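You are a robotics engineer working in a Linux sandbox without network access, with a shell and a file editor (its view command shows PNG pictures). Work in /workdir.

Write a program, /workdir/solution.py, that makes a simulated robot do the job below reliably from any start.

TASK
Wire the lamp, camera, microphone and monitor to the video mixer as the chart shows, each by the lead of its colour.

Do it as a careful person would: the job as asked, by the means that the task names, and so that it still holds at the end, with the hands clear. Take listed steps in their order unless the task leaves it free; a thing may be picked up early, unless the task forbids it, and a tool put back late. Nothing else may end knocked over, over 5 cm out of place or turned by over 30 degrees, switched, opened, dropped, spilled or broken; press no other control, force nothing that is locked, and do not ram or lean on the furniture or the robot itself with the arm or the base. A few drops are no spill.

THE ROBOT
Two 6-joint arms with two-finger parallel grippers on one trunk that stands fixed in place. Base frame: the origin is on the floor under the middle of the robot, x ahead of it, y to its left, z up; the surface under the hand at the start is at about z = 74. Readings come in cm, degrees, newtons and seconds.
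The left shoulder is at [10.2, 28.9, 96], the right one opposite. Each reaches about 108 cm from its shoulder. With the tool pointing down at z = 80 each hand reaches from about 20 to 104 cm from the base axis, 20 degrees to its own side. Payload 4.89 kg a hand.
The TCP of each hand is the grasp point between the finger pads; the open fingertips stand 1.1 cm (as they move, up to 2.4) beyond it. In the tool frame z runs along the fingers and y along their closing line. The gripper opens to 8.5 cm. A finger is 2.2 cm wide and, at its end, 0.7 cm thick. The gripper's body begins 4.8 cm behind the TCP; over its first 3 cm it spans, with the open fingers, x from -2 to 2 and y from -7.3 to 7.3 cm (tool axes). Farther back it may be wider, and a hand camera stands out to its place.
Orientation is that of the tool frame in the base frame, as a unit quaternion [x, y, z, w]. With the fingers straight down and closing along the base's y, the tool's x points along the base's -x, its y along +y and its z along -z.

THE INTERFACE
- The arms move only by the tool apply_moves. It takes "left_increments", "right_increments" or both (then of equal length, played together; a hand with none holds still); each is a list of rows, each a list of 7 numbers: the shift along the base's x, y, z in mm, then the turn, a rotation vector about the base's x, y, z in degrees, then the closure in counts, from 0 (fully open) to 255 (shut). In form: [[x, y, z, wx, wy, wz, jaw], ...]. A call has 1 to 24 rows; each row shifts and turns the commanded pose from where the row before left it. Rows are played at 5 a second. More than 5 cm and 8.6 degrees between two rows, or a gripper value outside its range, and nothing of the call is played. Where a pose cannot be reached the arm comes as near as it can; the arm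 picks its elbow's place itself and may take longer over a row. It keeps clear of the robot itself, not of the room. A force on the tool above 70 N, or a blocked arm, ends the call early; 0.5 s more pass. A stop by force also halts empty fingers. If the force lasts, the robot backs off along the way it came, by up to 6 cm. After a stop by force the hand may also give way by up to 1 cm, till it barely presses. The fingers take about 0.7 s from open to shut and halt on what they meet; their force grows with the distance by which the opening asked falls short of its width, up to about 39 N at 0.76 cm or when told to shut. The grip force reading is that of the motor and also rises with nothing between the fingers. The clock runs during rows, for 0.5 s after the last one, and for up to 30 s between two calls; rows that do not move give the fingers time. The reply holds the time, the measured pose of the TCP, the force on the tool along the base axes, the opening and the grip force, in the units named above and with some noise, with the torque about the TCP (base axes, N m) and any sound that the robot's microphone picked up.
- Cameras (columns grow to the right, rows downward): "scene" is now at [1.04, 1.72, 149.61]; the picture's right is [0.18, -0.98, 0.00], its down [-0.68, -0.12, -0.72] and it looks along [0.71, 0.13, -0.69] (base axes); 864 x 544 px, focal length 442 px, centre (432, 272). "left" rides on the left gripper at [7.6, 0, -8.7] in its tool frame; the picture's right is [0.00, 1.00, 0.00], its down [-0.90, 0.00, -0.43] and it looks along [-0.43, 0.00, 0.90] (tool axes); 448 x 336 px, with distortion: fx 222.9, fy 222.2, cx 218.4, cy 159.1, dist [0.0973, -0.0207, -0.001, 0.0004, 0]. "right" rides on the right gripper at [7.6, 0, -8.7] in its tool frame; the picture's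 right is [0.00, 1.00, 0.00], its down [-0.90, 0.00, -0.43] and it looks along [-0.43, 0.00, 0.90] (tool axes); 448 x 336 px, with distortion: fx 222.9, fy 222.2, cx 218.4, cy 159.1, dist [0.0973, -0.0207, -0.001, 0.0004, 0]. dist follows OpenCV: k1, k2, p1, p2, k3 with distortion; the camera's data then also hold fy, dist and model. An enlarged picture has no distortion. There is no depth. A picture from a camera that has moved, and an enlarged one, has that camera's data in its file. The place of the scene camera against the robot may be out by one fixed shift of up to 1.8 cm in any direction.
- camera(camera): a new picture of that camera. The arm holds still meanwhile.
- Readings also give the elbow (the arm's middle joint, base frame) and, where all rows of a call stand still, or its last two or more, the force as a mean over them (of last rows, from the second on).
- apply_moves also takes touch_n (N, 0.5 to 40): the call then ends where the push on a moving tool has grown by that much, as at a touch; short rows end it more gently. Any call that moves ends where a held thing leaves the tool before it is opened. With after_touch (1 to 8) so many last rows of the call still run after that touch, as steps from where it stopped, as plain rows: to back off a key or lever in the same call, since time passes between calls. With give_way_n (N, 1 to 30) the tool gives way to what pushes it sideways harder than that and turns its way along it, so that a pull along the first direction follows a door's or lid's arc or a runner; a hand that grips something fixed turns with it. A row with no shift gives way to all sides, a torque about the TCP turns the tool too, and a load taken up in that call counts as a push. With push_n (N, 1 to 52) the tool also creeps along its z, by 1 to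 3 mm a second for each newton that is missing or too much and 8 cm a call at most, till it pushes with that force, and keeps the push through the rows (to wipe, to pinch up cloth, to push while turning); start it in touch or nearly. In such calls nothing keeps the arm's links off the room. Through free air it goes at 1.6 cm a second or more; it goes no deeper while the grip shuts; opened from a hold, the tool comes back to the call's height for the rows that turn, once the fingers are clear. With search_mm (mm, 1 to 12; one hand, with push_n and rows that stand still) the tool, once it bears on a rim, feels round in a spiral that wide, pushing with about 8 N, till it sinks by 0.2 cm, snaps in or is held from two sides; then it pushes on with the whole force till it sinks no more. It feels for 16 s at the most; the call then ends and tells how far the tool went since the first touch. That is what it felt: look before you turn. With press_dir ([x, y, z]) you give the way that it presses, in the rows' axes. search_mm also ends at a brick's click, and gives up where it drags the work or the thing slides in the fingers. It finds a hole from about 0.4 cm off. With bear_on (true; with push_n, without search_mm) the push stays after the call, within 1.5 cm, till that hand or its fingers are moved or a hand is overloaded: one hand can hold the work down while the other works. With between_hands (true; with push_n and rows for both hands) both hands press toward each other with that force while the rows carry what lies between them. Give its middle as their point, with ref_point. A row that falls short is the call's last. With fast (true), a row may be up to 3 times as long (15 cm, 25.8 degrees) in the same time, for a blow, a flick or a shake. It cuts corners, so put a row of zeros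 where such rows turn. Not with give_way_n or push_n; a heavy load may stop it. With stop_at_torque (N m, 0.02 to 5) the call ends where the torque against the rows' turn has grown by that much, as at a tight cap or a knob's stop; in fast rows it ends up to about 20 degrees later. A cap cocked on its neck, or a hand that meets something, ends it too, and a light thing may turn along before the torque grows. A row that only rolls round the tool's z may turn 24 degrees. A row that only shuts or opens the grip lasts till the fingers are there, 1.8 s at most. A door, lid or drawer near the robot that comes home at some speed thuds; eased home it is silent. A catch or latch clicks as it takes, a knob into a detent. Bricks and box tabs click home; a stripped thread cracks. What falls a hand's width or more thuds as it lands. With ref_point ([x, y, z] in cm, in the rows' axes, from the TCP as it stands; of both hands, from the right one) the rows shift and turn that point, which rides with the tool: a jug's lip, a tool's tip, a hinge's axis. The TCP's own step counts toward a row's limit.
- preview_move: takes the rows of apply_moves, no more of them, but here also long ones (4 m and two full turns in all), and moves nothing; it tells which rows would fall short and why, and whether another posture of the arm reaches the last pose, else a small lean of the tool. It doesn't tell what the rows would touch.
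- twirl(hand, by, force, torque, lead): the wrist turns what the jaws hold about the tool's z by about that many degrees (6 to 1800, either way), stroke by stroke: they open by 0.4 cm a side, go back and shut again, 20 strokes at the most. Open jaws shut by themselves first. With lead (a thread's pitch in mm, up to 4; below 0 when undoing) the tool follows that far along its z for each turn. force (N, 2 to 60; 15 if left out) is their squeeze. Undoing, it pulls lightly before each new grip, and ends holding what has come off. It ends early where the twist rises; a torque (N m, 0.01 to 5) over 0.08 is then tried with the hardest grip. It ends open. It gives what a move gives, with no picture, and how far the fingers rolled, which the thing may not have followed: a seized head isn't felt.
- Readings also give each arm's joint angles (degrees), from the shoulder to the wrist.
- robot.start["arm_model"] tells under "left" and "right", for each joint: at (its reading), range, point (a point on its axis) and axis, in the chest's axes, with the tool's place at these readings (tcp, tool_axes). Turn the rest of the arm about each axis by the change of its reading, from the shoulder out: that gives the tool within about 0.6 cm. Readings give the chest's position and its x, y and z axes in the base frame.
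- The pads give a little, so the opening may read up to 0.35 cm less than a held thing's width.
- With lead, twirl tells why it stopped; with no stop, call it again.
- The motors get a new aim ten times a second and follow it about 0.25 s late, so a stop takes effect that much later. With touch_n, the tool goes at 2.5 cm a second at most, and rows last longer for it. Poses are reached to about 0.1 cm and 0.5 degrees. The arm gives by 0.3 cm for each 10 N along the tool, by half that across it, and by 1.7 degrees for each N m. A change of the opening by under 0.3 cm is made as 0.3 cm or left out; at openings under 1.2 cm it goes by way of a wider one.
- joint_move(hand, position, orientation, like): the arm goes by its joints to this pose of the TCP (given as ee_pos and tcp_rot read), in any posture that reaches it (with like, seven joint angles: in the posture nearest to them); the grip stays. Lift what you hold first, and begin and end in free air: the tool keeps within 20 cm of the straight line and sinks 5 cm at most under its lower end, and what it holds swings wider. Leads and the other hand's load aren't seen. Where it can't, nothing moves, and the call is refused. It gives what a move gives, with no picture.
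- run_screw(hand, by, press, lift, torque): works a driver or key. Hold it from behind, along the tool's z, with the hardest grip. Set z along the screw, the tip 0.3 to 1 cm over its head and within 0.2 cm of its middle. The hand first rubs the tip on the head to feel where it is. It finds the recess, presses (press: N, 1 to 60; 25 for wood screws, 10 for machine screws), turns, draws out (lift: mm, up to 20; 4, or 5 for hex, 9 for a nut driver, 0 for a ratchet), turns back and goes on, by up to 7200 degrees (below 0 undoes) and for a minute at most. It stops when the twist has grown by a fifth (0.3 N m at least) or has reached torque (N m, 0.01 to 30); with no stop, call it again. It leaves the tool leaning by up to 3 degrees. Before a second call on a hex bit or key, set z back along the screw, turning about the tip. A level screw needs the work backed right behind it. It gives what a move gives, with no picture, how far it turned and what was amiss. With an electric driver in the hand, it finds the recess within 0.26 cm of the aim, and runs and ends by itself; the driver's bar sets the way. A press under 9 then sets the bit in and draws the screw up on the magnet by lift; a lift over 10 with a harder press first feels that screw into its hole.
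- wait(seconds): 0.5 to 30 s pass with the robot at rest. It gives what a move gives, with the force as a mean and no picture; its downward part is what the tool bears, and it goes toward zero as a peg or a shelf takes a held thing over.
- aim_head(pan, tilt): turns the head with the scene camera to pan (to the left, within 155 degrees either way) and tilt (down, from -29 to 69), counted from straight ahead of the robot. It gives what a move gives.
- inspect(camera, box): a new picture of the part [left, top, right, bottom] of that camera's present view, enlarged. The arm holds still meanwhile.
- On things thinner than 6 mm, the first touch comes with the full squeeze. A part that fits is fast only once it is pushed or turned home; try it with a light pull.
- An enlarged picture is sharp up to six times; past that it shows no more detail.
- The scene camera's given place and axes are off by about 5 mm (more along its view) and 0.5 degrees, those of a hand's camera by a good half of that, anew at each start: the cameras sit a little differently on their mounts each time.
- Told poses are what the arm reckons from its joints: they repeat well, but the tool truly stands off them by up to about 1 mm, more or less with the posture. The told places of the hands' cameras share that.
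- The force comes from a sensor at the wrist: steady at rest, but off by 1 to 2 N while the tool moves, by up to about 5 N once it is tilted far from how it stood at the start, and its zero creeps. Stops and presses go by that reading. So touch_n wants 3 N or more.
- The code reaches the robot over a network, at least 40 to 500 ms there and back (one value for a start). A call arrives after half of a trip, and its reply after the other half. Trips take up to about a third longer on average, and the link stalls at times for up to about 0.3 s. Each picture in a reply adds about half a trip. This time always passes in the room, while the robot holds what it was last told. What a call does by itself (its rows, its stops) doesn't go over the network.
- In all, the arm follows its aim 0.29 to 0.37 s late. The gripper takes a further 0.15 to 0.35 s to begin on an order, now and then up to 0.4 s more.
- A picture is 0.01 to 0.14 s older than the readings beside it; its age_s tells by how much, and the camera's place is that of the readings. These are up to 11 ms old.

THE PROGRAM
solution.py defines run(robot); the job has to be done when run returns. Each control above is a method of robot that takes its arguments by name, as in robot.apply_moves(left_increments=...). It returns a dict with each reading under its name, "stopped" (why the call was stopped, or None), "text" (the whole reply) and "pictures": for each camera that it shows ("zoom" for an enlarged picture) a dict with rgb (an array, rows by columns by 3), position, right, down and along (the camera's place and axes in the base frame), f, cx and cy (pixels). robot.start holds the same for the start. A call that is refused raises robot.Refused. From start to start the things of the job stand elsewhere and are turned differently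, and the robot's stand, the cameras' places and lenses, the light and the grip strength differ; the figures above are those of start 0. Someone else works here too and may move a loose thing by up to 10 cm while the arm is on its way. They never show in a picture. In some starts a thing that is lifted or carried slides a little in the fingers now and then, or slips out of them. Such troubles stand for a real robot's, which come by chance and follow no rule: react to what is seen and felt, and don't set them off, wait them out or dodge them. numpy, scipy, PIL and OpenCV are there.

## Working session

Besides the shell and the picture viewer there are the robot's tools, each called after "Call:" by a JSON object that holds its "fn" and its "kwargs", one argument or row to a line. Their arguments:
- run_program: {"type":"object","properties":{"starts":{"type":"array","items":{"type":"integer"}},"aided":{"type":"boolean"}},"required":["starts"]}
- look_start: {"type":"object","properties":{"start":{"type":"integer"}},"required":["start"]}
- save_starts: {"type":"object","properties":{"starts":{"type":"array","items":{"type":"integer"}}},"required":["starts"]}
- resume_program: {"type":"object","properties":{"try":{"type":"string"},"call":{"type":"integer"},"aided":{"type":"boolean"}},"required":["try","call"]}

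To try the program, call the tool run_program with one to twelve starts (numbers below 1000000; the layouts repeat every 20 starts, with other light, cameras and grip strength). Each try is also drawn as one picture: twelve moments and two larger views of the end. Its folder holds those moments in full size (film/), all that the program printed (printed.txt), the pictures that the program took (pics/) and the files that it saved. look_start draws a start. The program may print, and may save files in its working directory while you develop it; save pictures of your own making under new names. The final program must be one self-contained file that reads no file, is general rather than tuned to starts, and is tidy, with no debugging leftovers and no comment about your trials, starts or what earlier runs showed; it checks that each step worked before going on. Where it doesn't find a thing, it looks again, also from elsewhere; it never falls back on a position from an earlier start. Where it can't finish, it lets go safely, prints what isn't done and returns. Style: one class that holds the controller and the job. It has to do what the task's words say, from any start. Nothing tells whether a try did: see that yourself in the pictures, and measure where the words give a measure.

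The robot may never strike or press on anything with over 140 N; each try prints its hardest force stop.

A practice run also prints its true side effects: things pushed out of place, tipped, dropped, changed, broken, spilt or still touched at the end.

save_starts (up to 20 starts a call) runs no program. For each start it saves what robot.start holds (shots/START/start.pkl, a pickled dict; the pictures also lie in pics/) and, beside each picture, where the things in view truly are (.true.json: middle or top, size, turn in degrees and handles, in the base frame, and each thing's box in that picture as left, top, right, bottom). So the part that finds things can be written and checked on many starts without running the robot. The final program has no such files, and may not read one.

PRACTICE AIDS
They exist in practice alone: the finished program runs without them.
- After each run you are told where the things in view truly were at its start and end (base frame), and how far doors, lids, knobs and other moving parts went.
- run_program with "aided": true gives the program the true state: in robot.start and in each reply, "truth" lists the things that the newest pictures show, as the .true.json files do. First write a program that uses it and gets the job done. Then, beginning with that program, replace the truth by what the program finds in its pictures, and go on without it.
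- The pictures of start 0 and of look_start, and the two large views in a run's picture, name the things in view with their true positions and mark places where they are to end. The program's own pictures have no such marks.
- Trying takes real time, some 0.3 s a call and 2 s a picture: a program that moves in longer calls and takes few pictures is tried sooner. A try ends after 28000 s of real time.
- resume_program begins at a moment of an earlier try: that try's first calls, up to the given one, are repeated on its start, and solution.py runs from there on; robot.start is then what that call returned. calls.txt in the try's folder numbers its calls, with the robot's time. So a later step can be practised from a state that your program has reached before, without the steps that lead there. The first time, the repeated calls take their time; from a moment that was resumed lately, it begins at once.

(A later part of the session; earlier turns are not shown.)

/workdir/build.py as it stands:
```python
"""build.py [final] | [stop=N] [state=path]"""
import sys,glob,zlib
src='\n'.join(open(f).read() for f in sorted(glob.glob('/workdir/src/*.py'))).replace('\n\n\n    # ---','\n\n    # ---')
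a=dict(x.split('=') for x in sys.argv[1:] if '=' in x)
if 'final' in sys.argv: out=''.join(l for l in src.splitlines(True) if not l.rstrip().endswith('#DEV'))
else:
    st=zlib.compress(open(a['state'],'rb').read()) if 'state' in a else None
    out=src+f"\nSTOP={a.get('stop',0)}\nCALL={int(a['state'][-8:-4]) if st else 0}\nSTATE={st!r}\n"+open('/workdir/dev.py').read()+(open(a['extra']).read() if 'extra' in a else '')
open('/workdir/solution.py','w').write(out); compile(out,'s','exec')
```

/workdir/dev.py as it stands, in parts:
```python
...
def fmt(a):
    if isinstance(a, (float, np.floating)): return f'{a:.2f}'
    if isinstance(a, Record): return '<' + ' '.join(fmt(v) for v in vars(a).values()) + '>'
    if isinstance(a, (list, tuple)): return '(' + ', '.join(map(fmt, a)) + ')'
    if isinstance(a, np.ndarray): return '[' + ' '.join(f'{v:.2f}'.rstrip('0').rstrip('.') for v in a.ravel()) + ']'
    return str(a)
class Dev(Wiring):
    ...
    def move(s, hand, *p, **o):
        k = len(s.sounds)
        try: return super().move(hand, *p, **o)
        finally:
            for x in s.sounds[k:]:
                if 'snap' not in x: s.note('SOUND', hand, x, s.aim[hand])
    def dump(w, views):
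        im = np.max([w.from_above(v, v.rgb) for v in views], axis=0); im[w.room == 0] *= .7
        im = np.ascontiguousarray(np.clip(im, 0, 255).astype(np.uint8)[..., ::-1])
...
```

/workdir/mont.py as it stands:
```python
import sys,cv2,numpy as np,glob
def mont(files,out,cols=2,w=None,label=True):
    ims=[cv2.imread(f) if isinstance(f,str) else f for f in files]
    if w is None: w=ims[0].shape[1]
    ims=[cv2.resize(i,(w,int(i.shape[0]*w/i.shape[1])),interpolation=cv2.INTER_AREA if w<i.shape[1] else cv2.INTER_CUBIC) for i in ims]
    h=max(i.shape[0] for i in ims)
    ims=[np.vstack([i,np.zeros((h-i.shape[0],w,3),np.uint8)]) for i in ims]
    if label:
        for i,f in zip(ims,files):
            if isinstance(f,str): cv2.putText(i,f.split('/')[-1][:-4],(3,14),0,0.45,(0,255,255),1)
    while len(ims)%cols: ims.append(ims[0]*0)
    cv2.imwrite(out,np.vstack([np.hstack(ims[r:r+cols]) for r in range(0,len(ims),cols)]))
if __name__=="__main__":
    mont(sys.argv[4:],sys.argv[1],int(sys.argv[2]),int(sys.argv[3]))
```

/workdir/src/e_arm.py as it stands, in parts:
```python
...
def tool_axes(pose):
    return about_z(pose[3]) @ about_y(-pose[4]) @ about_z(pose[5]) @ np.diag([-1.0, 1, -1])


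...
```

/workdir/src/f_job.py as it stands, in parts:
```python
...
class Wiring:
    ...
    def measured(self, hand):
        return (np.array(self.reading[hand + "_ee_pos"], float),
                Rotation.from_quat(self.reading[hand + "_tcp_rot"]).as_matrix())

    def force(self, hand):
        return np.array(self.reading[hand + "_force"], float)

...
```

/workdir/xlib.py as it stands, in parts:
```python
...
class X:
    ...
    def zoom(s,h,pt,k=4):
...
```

```bash
cd /workdir; tail -5 runs/019_start301/log.txt | cut -c1-150; grep -E "STEP|miss|snap|slide|socket|TROU" runs/019_start302/log.txt | sed -n '10,200p' | cut -c1-150; python mont.py my/a.png 4 470 runs/019_start302/sv_*.jpg runs/019_start307/sv_*.jpg $(ls runs/019_start301/film/* | tail -1)
```

```text
26 t54 sight MIXER [81.02 5.03 78.83 -1.34] [-0 -0 0 -0.02] 0.80
28 t58 sight CAMERA [75.79 23.42 77.03 -0.65] [-0.04 0 0 -0.01] 0.89
31 t68 pick CAMERA <right True -20 0.20> [64.74 8.33 74.63 170.17 0] [-0.16 -0.06 0 -0.1 0] 0.54
34 t72 held 2.13 [-0.13 0.02 0 0 0] 0.31 [0.16 0 2.34] [0 0 -0 0 0] 0.31 [0 0.7 0.7]
36 t78 TROUBLE the left hand did not get there: None
97 t197 miss 0 1 0.16:4 0.17:10 [-9.7 -0.1 1.5]
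105 t206 snap 0 -1 0.21:2 0.39:4 0.53:8 0.60:11 0.85:8 1.09:11 [-10.6 -0.1 -1.8]
111 t215 STEP connect MONITOR False [70.43 -15.43 74.54 173.02 0] <right False 12 0.15>
122 t242 slide [-0.02 0 -0.02 0 0] 0.35
123 t242 socket MONITOR False [0 0.04 0] 0.83
133 t254 snap 0 0 0.19:12 0.58:4 0.69:8 0.96:9 1.10:10 1.37:8 1.53:9 1.76:10 2.09:7 [-6.7 0 -1]
139 t264 STEP connect LAMP False [70.46 34.12 74.54 149.42 0] <left False 12 0.15>
148 t287 slide [0.01 0 0.01 0 0] 0.40
149 t287 socket LAMP False [0 0 0] 0.70
156 t296 snap 0 0 0.18:5 0.33:5 0.44:8 0.59:10 0.67:14 1.10:9 [-9.2 -2.4 -3.1]
162 t305 STEP connect LAMP True [63.63 21.72 74.54 143.54 0] <left True 34 0.15>
171 t325 slide [-0.01 0 0 0 0] 0.30
172 t325 socket LAMP True [0.52 0.03 0] 0.78
181 t336 snap 0 0 0.18:1 0.31:4 0.42:5 0.53:6 0.60:10 0.69:12 0.75:15 1.11:12 [0.2 0.8 12.5]
187 t346 STEP connect MONITOR True [59.53 -28.99 74.54 112.68 0] <right True 34 0.15>
196 t368 slide [0.01 0 0 0 0] 0.34
197 t368 socket MONITOR True [0.24 -0.01 0] 0.91
201 t374 miss 0 0 0.13:3 0.14:7 0.15:10 [-1.2 -0.4 9.8]
206 t380 miss 0 1 0.13:4 0.14:7 0.15:11 [-0.9 -0.6 10.7]
211 t386 miss 0 -1 0.15:4 0.16:7 0.17:10 [-1.7 -0.6 9.9]
216 t393 miss 0 2 0.14:4 0.15:8 0.16:11 [-0.5 -0.8 11]
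221 t399 miss 0 -2 0.15:3 0.16:6 0.17:10 [-4.3 -1.2 9.8]
226 t406 miss 0.80 0 0.13:4 0.13:7 0.14:10 [-0.9 -1.3 10.1]
231 t412 miss -0.80 0 0.14:4 0.14:7 0.15:10 [-1.7 -0.7 9.8]
236 t418 miss 0 3 0.15:4 0.15:8 0.17:11 [-0.8 -0.5 11.4]
241 t425 miss 0 -3 0.15:3 0.16:6 0.17:10 [-1.6 -0.5 9.5]
242 t426 TROUBLE the plug did not go in
250 t442 STEP connect MONITOR True [58.09 -27.23 74.54 520.29 0] <right True 34 0.15>
259 t465 slide [0.14 0 0 0 0] 0.26
260 t465 socket MONITOR True [0.24 -0.01 0] 0.90
263 t470 miss 0 0 0.13:6 0.14:10 [-1.1 -0.9 9.5]
267 t475 miss 0 1 0.12:8 0.13:11 [-0.6 -0.8 10.6]
271 t480 miss 0 -1 0.12:7 0.13:10 [-0.8 -0.5 10.1]
275 t485 miss 0 2 0.15:8 0.16:11 [-0.4 -0.4 11.2]
279 t491 miss 0 -2 0.12:6 0.13:9 [-1.2 -0.8 9.4]
283 t496 miss 0.80 0 0.12:8 0.13:12 [-0.5 -1 11.8]
287 t501 miss -0.80 0 0.11:8 0.12:10 [-1.6 -1.4 10.5]
297 t513 TROUBLE the right hand did not get there: None
305 t528 STEP connect MONITOR True [57.23 -26.2 74.54 213.42 0] <right True 34 0.15>
314 t552 slide [0.11 0 0 0 0] 0.38
315 t552 socket MONITOR True [0.16 -0.02 0] 0.92
324 t563 TROUBLE the right hand did not get there: None
```

View /workdir/my/a.png

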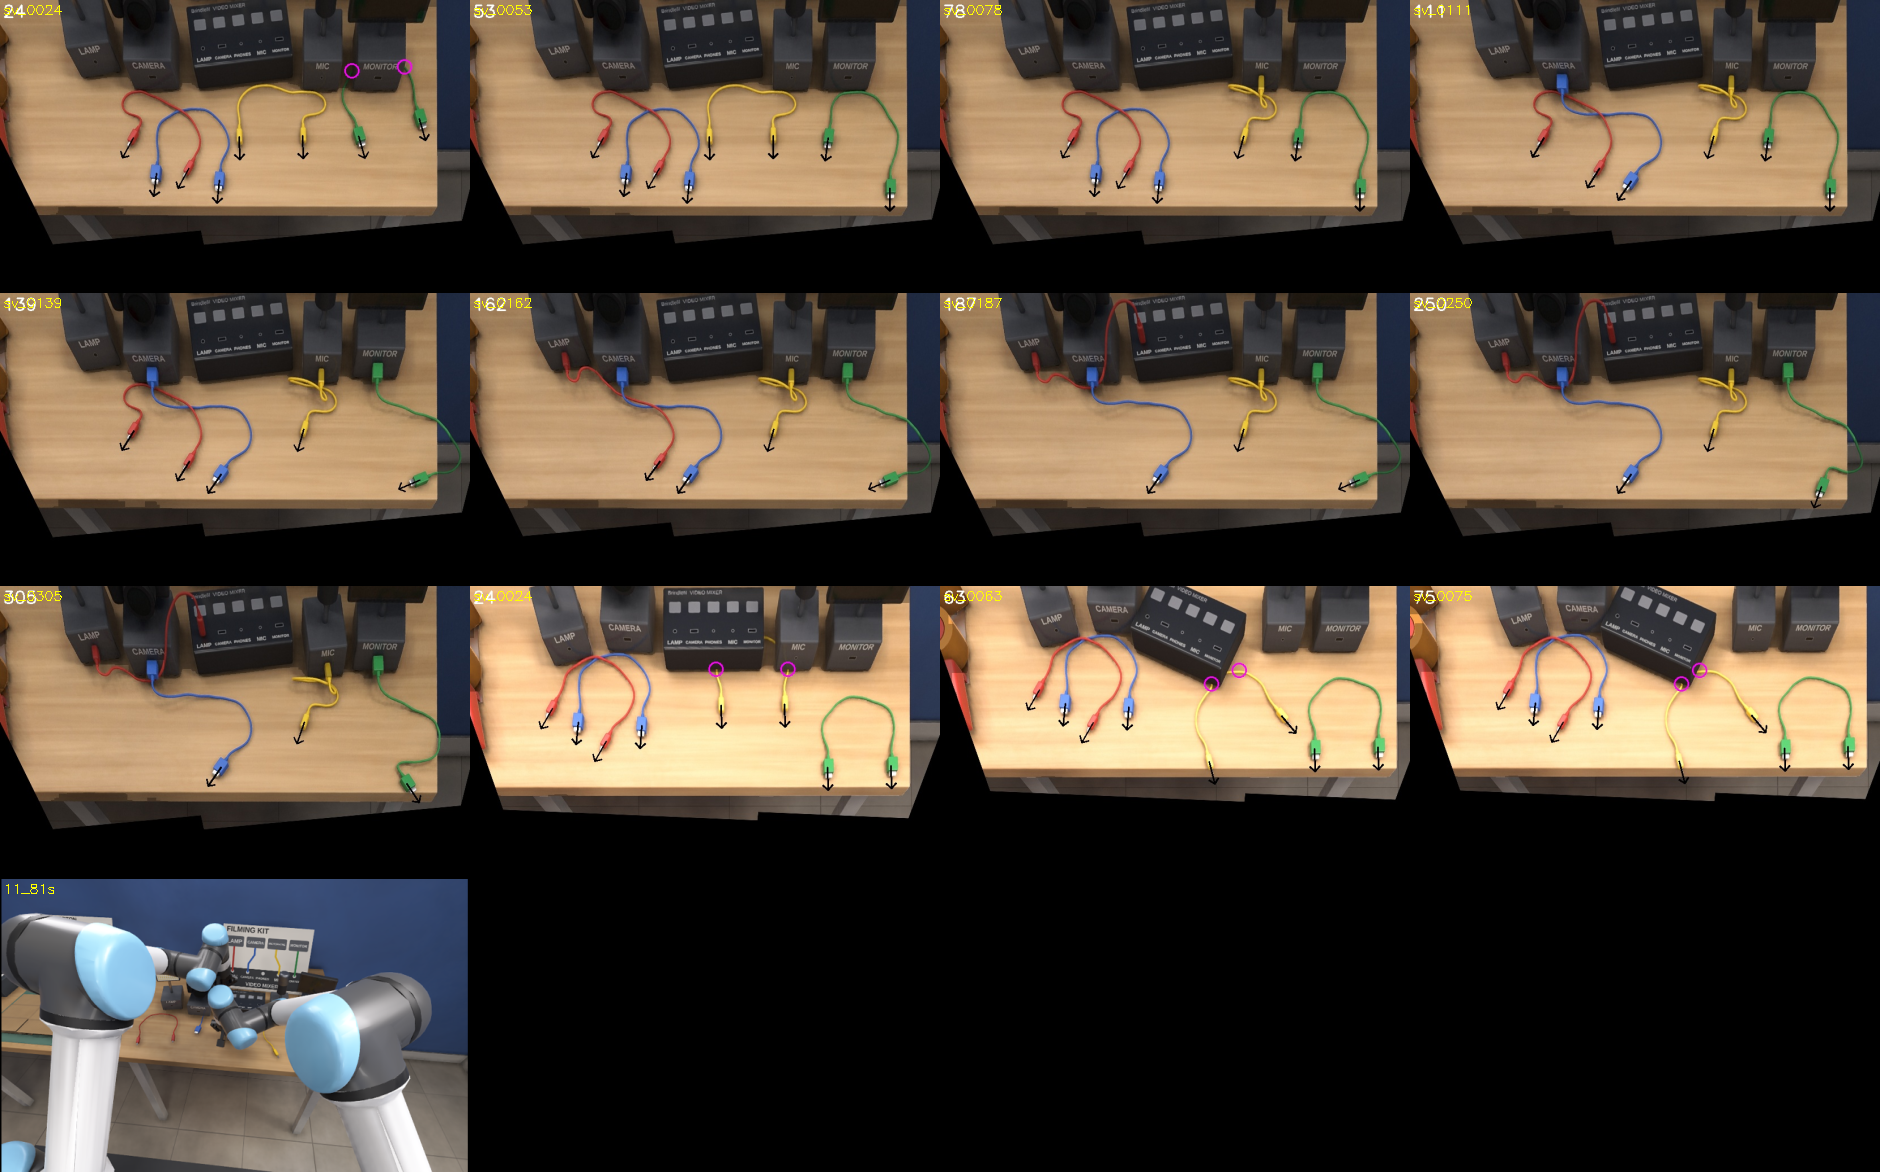

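```bash
cd /workdir; cat > pz.py <<'E'
"""pz.py run call... -> paths of the zoom pictures taken at these calls"""
import sys,glob
def pz(run,*calls):
    d=glob.glob(f'/workdir/runs/{run}')[0]
    n=[int(l.split()[0]) for l in open(d+'/calls.txt') if 'inspect' in l]
    f=sorted(glob.glob(d+'/pics/*zoom.png'),key=lambda s:int(s.split('/')[-1].split('_')[0]))
    m=dict(zip(n[-len(f):],f)); return [m[int(c)] for c in calls]
if __name__=='__main__': print(*pz(*sys.argv[1:]))
E
grep -E "pick|held" runs/019_start302/log.txt | sed -n '7,8p;13,18p' | cut -c1-140; grep -E "STEP conn|pick|held|slide|socket|miss|snap" runs/019_start309/log.txt | awk '$1>70 && $1<135' | cut -c1-140
```

```text
116 t230 pick MONITOR <right False 12 0.15> [70.15 -15.47 74.54 173.24 0] [-0.29 -0.04 0 0.22 0] 0.51
119 t235 held 2.12 [-0.01 0 0 0 0] 0.35 [0.08 -0 2.32] [-0 0 -0 0 0] 0.35 [-0.2 0.6 0.7]
191 t358 pick MONITOR <right True 34 0.15> [59.38 -28.98 74.54 112.89 0] [-0.16 0.01 0 0.21 0] 0.62
194 t362 held 2.12 [-0.01 0.02 0 0 0] 0.39 [-0.26 -0 2.71] [-0 0 0 0 0] 0.39 [-2.8 2.2 -1.8]
254 t454 pick MONITOR <right True 34 0.15> [57.91 -27.16 74.54 520.28 0] [-0.18 0.07 0 -0.01 0] 0.61
257 t459 held 2.12 [-0.05 0.02 0 0 0] 0.41 [0.02 -0 2.51] [-0 0 -0 0 0] 0.41 [-1.7 3.2 -0.1]
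309 t541 pick MONITOR <right True 34 0.15> [57.03 -26.12 74.54 212.94 0] [-0.2 0.08 0 -0.48 0] 0.63
312 t546 held 2.12 [-0.02 -0.02 0 0 0] 0.43 [0.2 0 3.17] [0 0 0 0 0] 0.43 [0.9 2.1 2.2]
76 t164 snap 0 -1 0.10:8 0.30:10 0.42:12 0.53:14 0.95:8 [-7.9 -0.9 -0.9]
83 t177 STEP connect MONITOR False [58.9 -20.74 74.56 181.97 0] <right False 20 0.15>
88 t194 pick MONITOR <right False 20 0.15> [58.59 -21.09 74.56 182.3 0] [-0.3 -0.34 0 0.33 0] 0.54
91 t199 held 2.13 [-0.04 0 0 0 0] 0.40 [0.3 -0 2.58] [-0 0 -0 0 0] 0.40 [0.8 1.5 -0.1]
94 t208 slide [0 0 0 0 0] 0.42
95 t208 socket MONITOR False [-0 0.04 0] 0.80
98 t214 miss 0 0 0.05:12 0.07:18 [-17.5 -0.6 3.3]
102 t220 miss 0 1 0.05:11 0.07:18 [-18.4 -0.1 4.4]
106 t226 miss 0 -1 0.06:12 0.08:19 [-18.5 -0.5 3.8]
110 t233 miss 0 2 0.05:12 0.07:18 [-18.1 -1.1 4.5]
114 t239 miss 0 -2 0.06:12 0.07:19 [-19.4 -1.1 4.8]
118 t245 miss 0.80 0 0.08:12 0.10:18 [-17.7 -0.2 3.7]
122 t252 miss -0.80 0 0.07:12 0.09:18 [-18.4 -0.4 3.3]
126 t258 miss 0 3 0.09:12 0.11:18 [-18.2 -0.3 3.8]
130 t264 miss 0 -3 0.07:9 0.09:15 [-15 -0.9 2.6]
```

```bash
cd /workdir; grep -E "pick (MON|CAM)" runs/019_start309/log.txt runs/019_start300/log.txt | cut -c1-120;  python mont.py my/a.png 4 448 $(python pz.py 019_start302 116 191 194 196 312 314) $(python pz.py 019_start309 88 91 94 95)
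```

```text
runs/019_start309/log.txt:55 t126 pick CAMERA <right False 12 0.15> [59.47 19.21 74.56 208.65 0] [-0.44 -0.57 0 0.43 0] 
runs/019_start309/log.txt:88 t194 pick MONITOR <right False 20 0.15> [58.59 -21.09 74.56 182.3 0] [-0.3 -0.34 0 0.33 0] 
runs/019_start309/log.txt:165 t346 pick MONITOR <right True 0 0.55> [59.27 -20.93 74.56 477.11 0] [-0.18 -0.36 0 1.65 0]
runs/019_start309/log.txt:176 t370 pick MONITOR <right True 0 0.55> [59.41 -34.09 74.56 219.63 0] [-0.07 -0.02 0 0.2 0] 
runs/019_start309/log.txt:192 t408 pick MONITOR <right False 20 0.15> [55.21 -34.33 74.56 190.24 0] [-0.2 -0.3 0 0.08 0]
runs/019_start309/log.txt:280 t576 pick MONITOR <right True 0 0.55> [53.96 -17.71 74.56 494.72 0] [-0.04 -0.31 0 0.6 0] 
runs/019_start309/log.txt:293 t604 pick MONITOR <right True 0 0.55> [51.99 -14.17 74.56 476.36 0] [-0.17 -0.45 0 1.49 0]
runs/019_start309/log.txt:306 t632 pick MONITOR <right False 0 0.55> [53.25 -6.4 74.56 440.61 0] [-0.49 -0.11 0 2.46 0] 
runs/019_start309/log.txt:320 t667 pick MONITOR <right True 0 0.55> [54.06 -9.3 74.56 338.88 0] [-0.44 -0.37 0 0.22 0] 0
runs/019_start309/log.txt:336 t706 pick MONITOR <right True 34 0.15> [55.15 -14.38 74.56 362.75 0] [-0.29 -0.4 0 0.86 0]
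runs/019_start300/log.txt:30 t72 pick CAMERA <right True -35 0.20> [78.05 25.36 74.59 201.14 0] [0.01 -0.15 0 -0.2 0] 0.
runs/019_start300/log.txt:83 t195 pick CAMERA <left False 20 0.15> [72.55 40.36 74.59 169.39 0] [-0.11 -0.04 0 -0.07 0] 
runs/019_start300/log.txt:116 t270 pick CAMERA <left False 20 0.15> [64.89 26.82 74.59 208.32 0] [-0.14 0.04 0 0.11 0] 0
runs/019_start300/log.txt:148 t338 pick CAMERA <left False 20 0.15> [65.08 26.64 74.59 219.69 0] [-0.14 -0.01 0 0.14 0] 
runs/019_start300/log.txt:178 t404 pick CAMERA <left False 20 0.15> [65.25 26.47 74.59 223.71 0] [-0.13 -0.04 0 0.12 0] 
runs/019_start300/log.txt:221 t483 pick MONITOR <right False 20 0.15> [68.76 0.23 74.59 176.1 0] [-0.24 0.21 0 -0.57 0] 
runs/019_start300/log.txt:313 t664 pick CAMERA <left True 0 0.55> [69.4 36.79 74.59 458.92 0] [-0.32 -0.38 0 -0.55 0] 0.
runs/019_start300/log.txt:320 t685 pick MONITOR <right True 34 0.15> [66.29 -14.07 74.59 47.93 0] [-0.27 0.26 0 0.34 0] 
```

View /workdir/my/a.png

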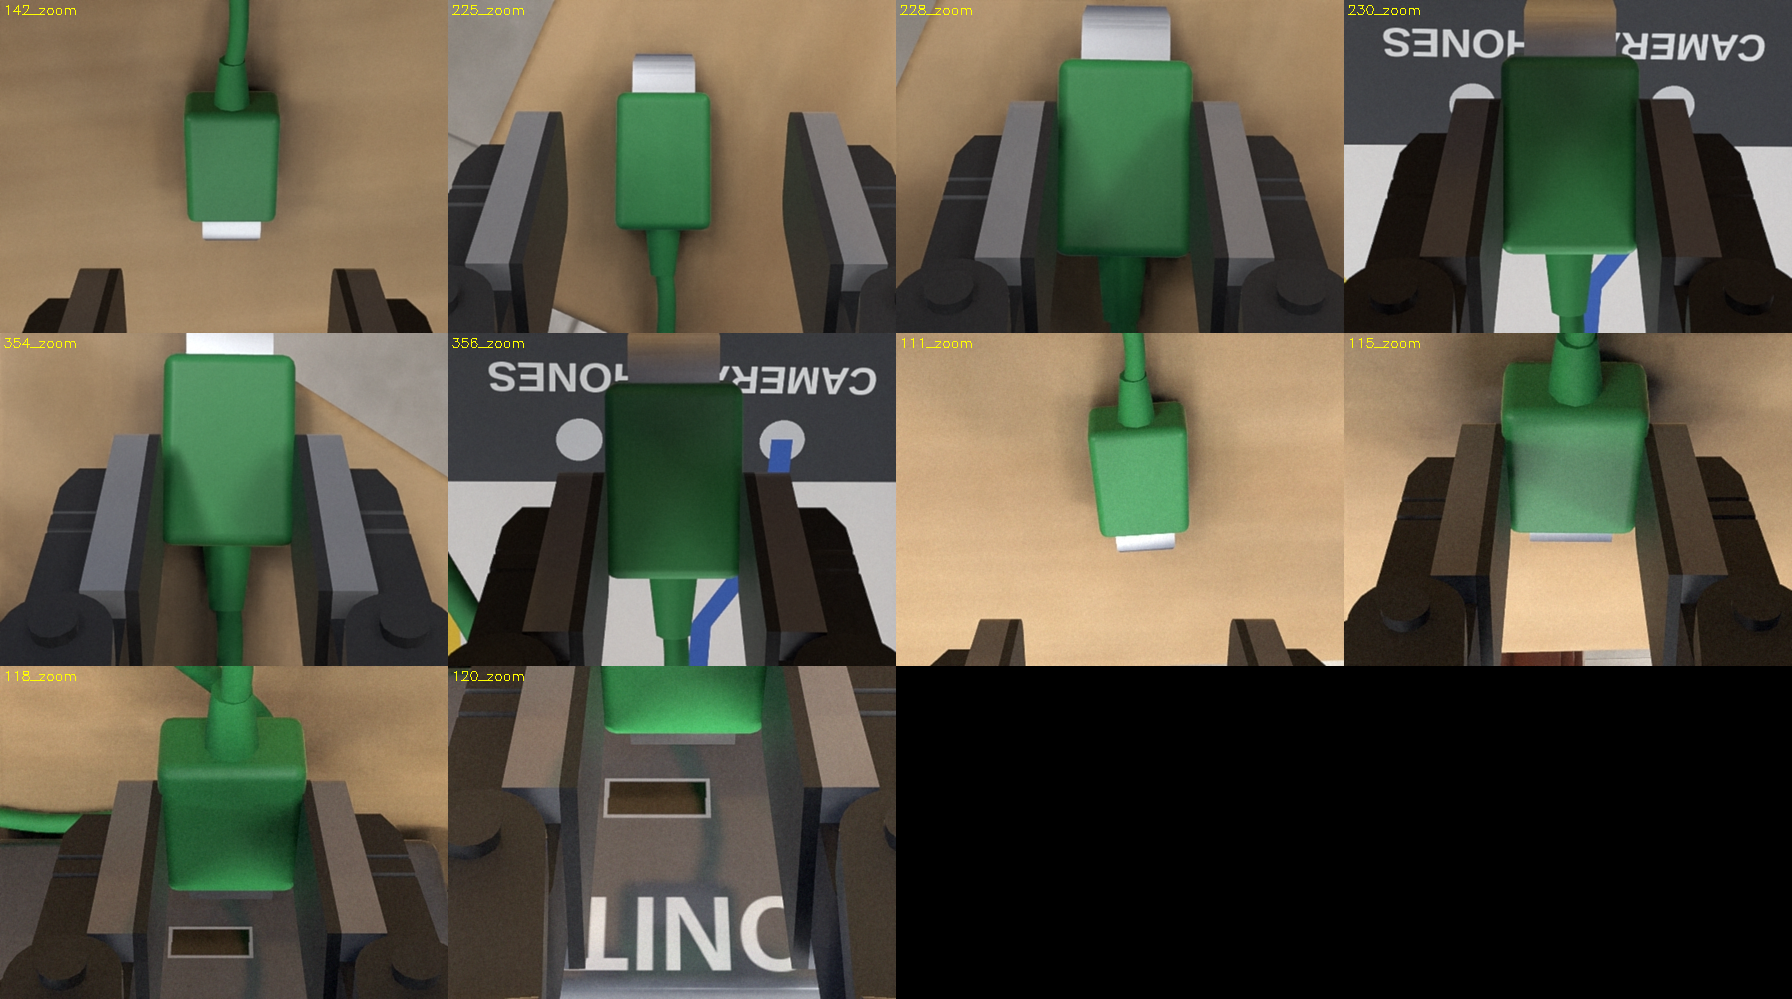

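```bash
cd /workdir; python - <<'E'
s=open('dev.py').read()
s=s.replace('''        finally:
            for x''','''        finally:
            m, a = s.measured(hand); c, ca = s.aim[hand][:3], tool_axes(s.aim[hand])
            extra = [l for l in s.reading['text'].splitlines() if not l.startswith(('left', 'right', 'time', 'chest', 'head'))]
            with open('moves.txt', 'a') as f: print(s.robot.n, hand[0], fmt(s.aim[hand].round(1)), 'dev', fmt(m - c), fmt(Rotation.from_matrix(a @ ca.T).as_rotvec(degrees=True).round(1)), 'F', fmt(s.force(hand).round()), *extra, file=f)
            for x''')
open('dev.py','w').write(s)
E
ls runs/019_start309/state* | head -4;  python build.py state=$(ls runs/019_start309/state* | sed -n 3p) stop=100
```

```text
runs/019_start309/state_0022.pkl
runs/019_start309/state_0046.pkl
runs/019_start309/state_0079.pkl
runs/019_start309/state_0137.pkl
```

```bash
cd /workdir; python - <<'E'
import pickle,glob,numpy as np
from scipy.spatial.transform import Rotation
np.set_printoptions(precision=2,suppress=True)
for r in ('309','302'):
  for f in sorted(glob.glob(f'runs/019_start{r}/state*'))[:11]:
    d=pickle.load(open(f,'rb')); print(r,f[-8:-4],*[f"{np.array(d['reading'][h+'_ee_pos'])-d['aim'][h][:3]} {Rotation.from_matrix(Rotation.from_quat(d['reading'][h+'_tcp_rot']).as_matrix()@d['commanded'][h][1].T).as_rotvec(degrees=True).round(1)}" for h in('left','right')])
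print(d['reading']['text'])
E
```

```text
309 0022 [ 0.03 -0.06  0.01] [ 0.1  0.1 -0.1] [-0.01  0.07 -0.08] [0.3 0.1 0. ]
309 0046 [ 0.01 -0.05  0.01] [ 0.1  0.1 -0.1] [0.14 0.02 0.14] [-0.2  0.2 -0.2]
309 0079 [ 0.02 -0.05  0.01] [ 0.1  0.1 -0.1] [-0.12  0.12  0.27] [ 0.  -0.2 -0.2]
309 0137 [ 0.01 -0.05  0.01] [ 0.1  0.1 -0.1] [-0.07  0.22  0.41] [-0.   0.2 -0.2]
309 0160 [-0.06 -0.04  0.09] [ 0.1  0.2 -0.2] [0.03 0.22 0.47] [0.2 0.  0.2]
309 0171 [-0.04 -0.1   0.05] [-0.2 -0.   0.1] [-0.03  0.   -0.01] [0.  0.1 0. ]
309 0184 [-0.05 -0.09  0.06] [-0.2 -0.   0.1] [-0.07  0.03 -0.05] [0.1 0.  0.3]
309 0207 [-0.04 -0.09  0.05] [-0.2 -0.   0.1] [ 0.05 -0.09  0.07] [-0.  -0.1  0. ]
309 0220 [-0.01 -0.12  0.14] [-0.3  0.1  0.1] [ 0.05 -0.02  0.08] [-0.2 -0.1  0.3]
309 0275 [ 0.   -0.14  0.1 ] [-0.3 -0.2 -0.1] [ 0.05 -0.02  0.08] [-0.2 -0.1  0.3]
309 0288 [-0.05 -0.12  0.23] [-0.3 -0.1  0.1] [ 0.04 -0.03  0.14] [-0.1  0.1  0.3]
302 0022 [-0.08  0.09  0.17] [-0.2 -0.2  0.1] [-0.09 -0.02  0.06] [-0.2 -0.   0. ]
302 0048 [-0.08  0.34  0.27] [-0.2 -0.1 -0.1] [ 0.02 -0.02  0.09] [-0.  -0.1 -0. ]
302 0075 [-0.06  0.19  0.13] [-0.1 -0.2 -0.2] [0.   0.22 0.14] [-0.  -0.  -0.1]
302 0108 [-0.25 -0.06  0.28] [ 0.1 -0.1  0.3] [-0.04  0.16  0.18] [0.2 0.  0.2]
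302 0136 [-0.22 -0.01  0.2 ] [ 0.1 -0.2  0.1] [0.09 0.17 0.2 ] [ 0.1 -0.   0. ]
302 0159 [-0.27  0.13  0.25] [ 0.2 -0.  -0.2] [0.11 0.18 0.16] [-0.  -0.1  0. ]
302 0184 [-0.17 -0.    0.27] [-0.4 -0.3 -0.2] [0.11 0.18 0.16] [-0.  -0.1  0. ]
302 0247 [-0.13 -0.06  0.37] [ 0.  -0.1 -0.1] [ 0.07  0.35 -0.02] [-0.1 -0.2  0.1]
302 0302 [-0.11 -0.07  0.38] [ 0.  -0.1 -0.1] [0.62 0.17 0.4 ] [-0.  -0.5 -0.2]
time_s: 524.6
left_ee_pos: [37.89, 57.93, 103.38]
left_tcp_rot: [0.001, 1.0, 0.0, 0.001]
left_force: [-0.9, -0.3, -0.2]
left_torque: [0.05, -0.14, -0.03]
left_grip_width: 2.39
left_grasp_force: 0.0
left_joint angles: [-48.7, -21.2, 0.0, 123.1, 101.9, 89.9, -48.8]
left_elbow: [-3.6, 30.01, 135.58]
right_ee_pos: [59.79, -27.44, 83.05]
right_tcp_rot: [0.165, 0.943, 0.051, -0.284]
right_force: [-1.9, 3.1, -1.1]
right_torque: [-0.34, -0.15, 0.13]
right_grip_width: 3.4
right_grasp_force: 0.0
right_joint angles: [-3.0, 35.7, 0.0, 88.4, 91.8, 80.6, 14.1]
right_elbow: [30.81, -42.62, 130.53]
right joints allow a turn about the tool's z of: [160.0, -190.0]
chest position: [-0.01, 0.01, 95.99]
chest axes: [[1.0, 0.0, -0.0001], [0.0, 1.0, 0.0], [0.0001, 0.0, 1.0]]
head pan, tilt: [5.2, 44.1]
```

Call:
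{"fn": "resume_program", "kwargs": {
  "try": "019_start309",
  "call": 79
}}

```text
start 309: the program ran to its end; ended at 285 s after 59 calls; force stops 0; side effects: none; picture: runs/020_start309/film.png
truly, at the start (base frame, cm): red lead middle [74.5, 33.7, 74.3]; red plug middle [70.4, 40.5, 74.6], turned -119.0 degrees; red plug middle [63.5, 28.2, 74.6], turned -119.0 degrees; blue lead middle [71.5, 15.6, 74.3]; blue plug middle [59.6, 19.5, 74.6], turned -61.0 degrees; blue plug middle [66.3, 7.3, 74.6], turned -61.0 degrees; yellow lead middle [69.2, -1.4, 74.3]; yellow plug middle [62.0, -11.6, 74.6], turned -68.0 degrees; yellow plug middle [56.8, 1.4, 74.6], turned -68.0 degrees; green lead middle [69.3, -27.4, 74.3]; green plug middle [59.4, -34.8, 74.6], turned -88.0 degrees; green plug middle [58.8, -20.8, 74.6], turned -88.0 degrees; field monitor middle [81.5, -24.0, 83.0], turned -90.0 degrees; video camera middle [80.8, 24.2, 82.0], turned -92.0 degrees; desk microphone middle [81.4, -11.3, 84.0], turned -86.0 degrees; video lamp middle [84.7, 37.4, 84.2], turned -92.0 degrees
truly, at the end (base frame, cm): red lead middle [74.5, 33.7, 74.3]; red plug middle [70.4, 40.5, 74.6], turned -119.0 degrees; red plug middle [63.5, 28.2, 74.6], turned -119.0 degrees; blue lead middle [73.1, 15.9, 74.8]; blue plug middle [73.3, 24.6, 77.0], turned 87.0 degrees; blue plug middle [66.3, 7.3, 74.6], turned -61.0 degrees; yellow lead middle [70.0, -0.8, 74.8]; yellow plug middle [74.7, -11.7, 77.0], turned 94.0 degrees; yellow plug middle [56.9, 1.3, 74.6], turned -71.0 degrees; green lead middle [65.2, -23.8, 74.3]; green plug middle [59.4, -34.2, 74.6], turned -50.0 degrees; green plug middle [58.8, -20.7, 74.8], turned -155.0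 degrees; field monitor middle [81.5, -24.0, 83.0], turned -90.0 degrees; desk microphone middle [81.6, -11.2, 84.0], turned -86.0 degrees; video mixer middle [82.7, 6.0, 76.4], turned -89.0 degrees; brown carton right bottom flap middle [61.5, 81.5, 74.6], turned to -0.0 degrees (shut 90.0, open 0.0)
truly, parts that move: brown carton right bottom flap turns from 90 (shut) to 0 (open) degrees: -0 at the start, -0 to -0 on the way, -0 at the end
MONITOR lead: the plug did not go in
Stopped: dev stop
Not plugged in: LAMP lead at the device, LAMP lead at the mixer, CAMERA lead at the mixer, MIC lead at the mixer, MONITOR lead at the device, MONITOR lead at the mixer
```

```bash
cd /workdir; d=$(ls -d runs/* | tail -1); head -32 $d/moves.txt | cut -c1-190
```

```text
81 r [38 -56 103 0 0 0] dev [-0.22 0.18 0.27] [0.1 0 -0.5] F [0 1 -0]
84 r [70.1 -24 84 0.1 20 0] dev [-0.25 0.21 0.3] [0 0.1 -0.3] F [-1 -1 -0]
87 r [59.7 -20.7 81.7 177.7 20 0] dev [-0.18 0.25 0.29] [-0.2 0 -0.3] F [0 1 0]
89 r [59.4 -21 76.7 177.5 20 0] dev [-0.19 0.22 0.33] [-0.2 0 -0.1] F [0 1 -0]
90 r [59.4 -21 76.7 177.5 20 0] dev [-0.18 0.22 0.36] [-0.2 0 -0.1] F [1 2 0]
93 r [70.9 -24 79.5 -0 20 0] dev [-0.15 0.29 0.28] [0.1 -0.2 0] F [-1 -0 0]
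96 r [72.7 -24 79.5 -0 20 0] dev [-0.22 0.31 0.35] [0.1 -0.2 0] F [-1 -1 -0]
97 r [73.6 -24 79.5 -0 20 0] dev [-0.47 0.31 0.33] [0.1 0.4 -0.1] F [-10 -1 2]
98 r [73.8 -24 79.5 -0 20 0] dev [-0.67 0.32 0.34] [0.1 0.6 -0.1] F [-16 -1 2]
99 r [72.7 -24 79.5 -0 20 0] dev [-0.18 0.33 0.34] [0.1 -0.1 0] F [-0 -1 -1]
100 r [72.7 -24 79.7 -0 20 0] dev [-0.18 0.35 0.28] [0.1 -0.1 0] F [-0 -1 -0]
101 r [73.6 -24 79.7 -0 20 0] dev [-0.44 0.35 0.27] [0.1 0.3 -0.1] F [-8 -1 1]
102 r [73.8 -24 79.7 -0 20 0] dev [-0.65 0.35 0.28] [0.1 0.5 -0.1] F [-13 -1 2]
103 r [72.7 -24 79.7 -0 20 0] dev [-0.2 0.34 0.26] [0.1 -0.1 0] F [-0 -1 0]
104 r [72.7 -24 79.3 -0 20 0] dev [-0.21 0.33 0.25] [0.1 -0.1 0] F [-0 -1 0]
105 r [73.6 -24 79.3 -0 20 0] dev [-0.45 0.31 0.28] [0.1 0.3 0] F [-8 -2 2]
106 r [73.8 -24 79.3 -0 20 0] dev [-0.65 0.31 0.29] [0.1 0.6 0.1] F [-12 -2 3]
107 r [72.7 -24 79.3 -0 20 0] dev [-0.28 0.34 0.29] [0.1 -0.1 0] F [-0 -1 -0]
108 r [72.7 -24 79.9 -0 20 0] dev [-0.27 0.37 0.28] [0.1 -0.1 0] F [-0 -1 0]
109 r [73.6 -24 79.9 -0 20 0] dev [-0.47 0.33 0.24] [0.1 0.3 -0.1] F [-6 -1 1]
110 r [73.8 -24 79.9 -0 20 0] dev [-0.67 0.34 0.26] [0.1 0.6 -0.1] F [-12 -1 1]
111 r [72.7 -24 79.9 -0 20 0] dev [-0.27 0.34 0.3] [0.1 -0.2 0] F [-0 -1 0]
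112 r [72.7 -24 79.1 -0 20 0] dev [-0.3 0.34 0.3] [0.1 -0.2 0] F [-0 -1 0]
113 r [73.6 -24 79.1 -0 20 0] dev [-0.46 0.34 0.33] [0.1 0.2 0] F [-6 -1 0]
114 r [73.8 -24 79.1 -0 20 0] dev [-0.66 0.34 0.35] [0.1 0.6 0.1] F [-13 -1 2]
115 r [72.7 -24 79.1 -0 20 0] dev [-0.29 0.33 0.31] [0.1 -0.2 0] F [-0 -1 -0]
116 r [72.7 -23.8 79.5 -0 20 0] dev [-0.3 0.29 0.35] [0.1 -0.2 0] F [-0 -1 0]
117 r [73.6 -23.8 79.5 -0 20 0] dev [-0.47 0.28 0.28] [0.1 0 -0.1] F [-4 -1 0]
118 r [73.8 -23.8 79.5 -0 20 0] dev [-0.68 0.28 0.29] [0.1 0.4 -0.1] F [-10 -1 2]
119 r [72.7 -23.8 79.5 -0 20 0] dev [-0.3 0.29 0.3] [0.1 -0.1 0] F [-0 -1 -0]
120 r [72.7 -24.1 79.5 -0 20 0] dev [-0.35 0.33 0.32] [0.1 -0.1 0] F [-1 -1 -0]
121 r [73.6 -24.1 79.5 -0 20 0] dev [-0.46 0.3 0.29] [0.1 0 -0.1] F [-4 -1 0]
```

```bash
cd /workdir; grep -E "slide|held" runs/019_start300/log.txt | tail -4; grep "sight MIX" runs/019_start303/log.txt | tail -5; python mont.py my/a.png 5 380 $(ls runs/019_start300/sv_*.jpg | sed -n '1,3p;7,12p') $(ls runs/019_start303/sv_*.jpg | sed -n '2,4p;11p') $(ls runs/019_start309/sv_*.jpg | sed -n '4,6p;10,14p') $(python pz.py 019_start300 421 423) $(python pz.py 019_start303 366 370)
```

```text
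404 t854 held 1.19 [-0.02 -0.01 0 0 0] 0.44 [-0.08 0 2.7] [0 0 0 0 0] 0.44 [0.3 0 1.2]
406 t860 slide [-0.1 0 0 0 0] 0.20
421 t894 held 1.24 [0.03 0.01 0 0 0] 0.48 [-0.01 0 2.71] [-0 0 0 0 0] 0.48 [0.3 -1.1 2.1]
423 t899 slide [-0.04 0 0 0 0] 0.17
366 t642 sight MIXER [80.2 5.35 78.8 6.29] [0.33 -0.41 0 3.57] 0.45
368 t644 sight MIXER [80.33 5.37 78.8 7.4] [0.47 -0.39 0 4.69] 0.39
370 t646 sight MIXER [80.11 5.26 78.8 5.61] [0.24 -0.5 0 2.89] 0.43
372 t649 sight MIXER [80.04 4.69 78.8 5.9] [0.18 -1.07 0 3.18] 0.34
377 t662 sight MIXER [79.83 5.77 78.8 2.74] [-0.04 0 0 0.02] 0.77
```

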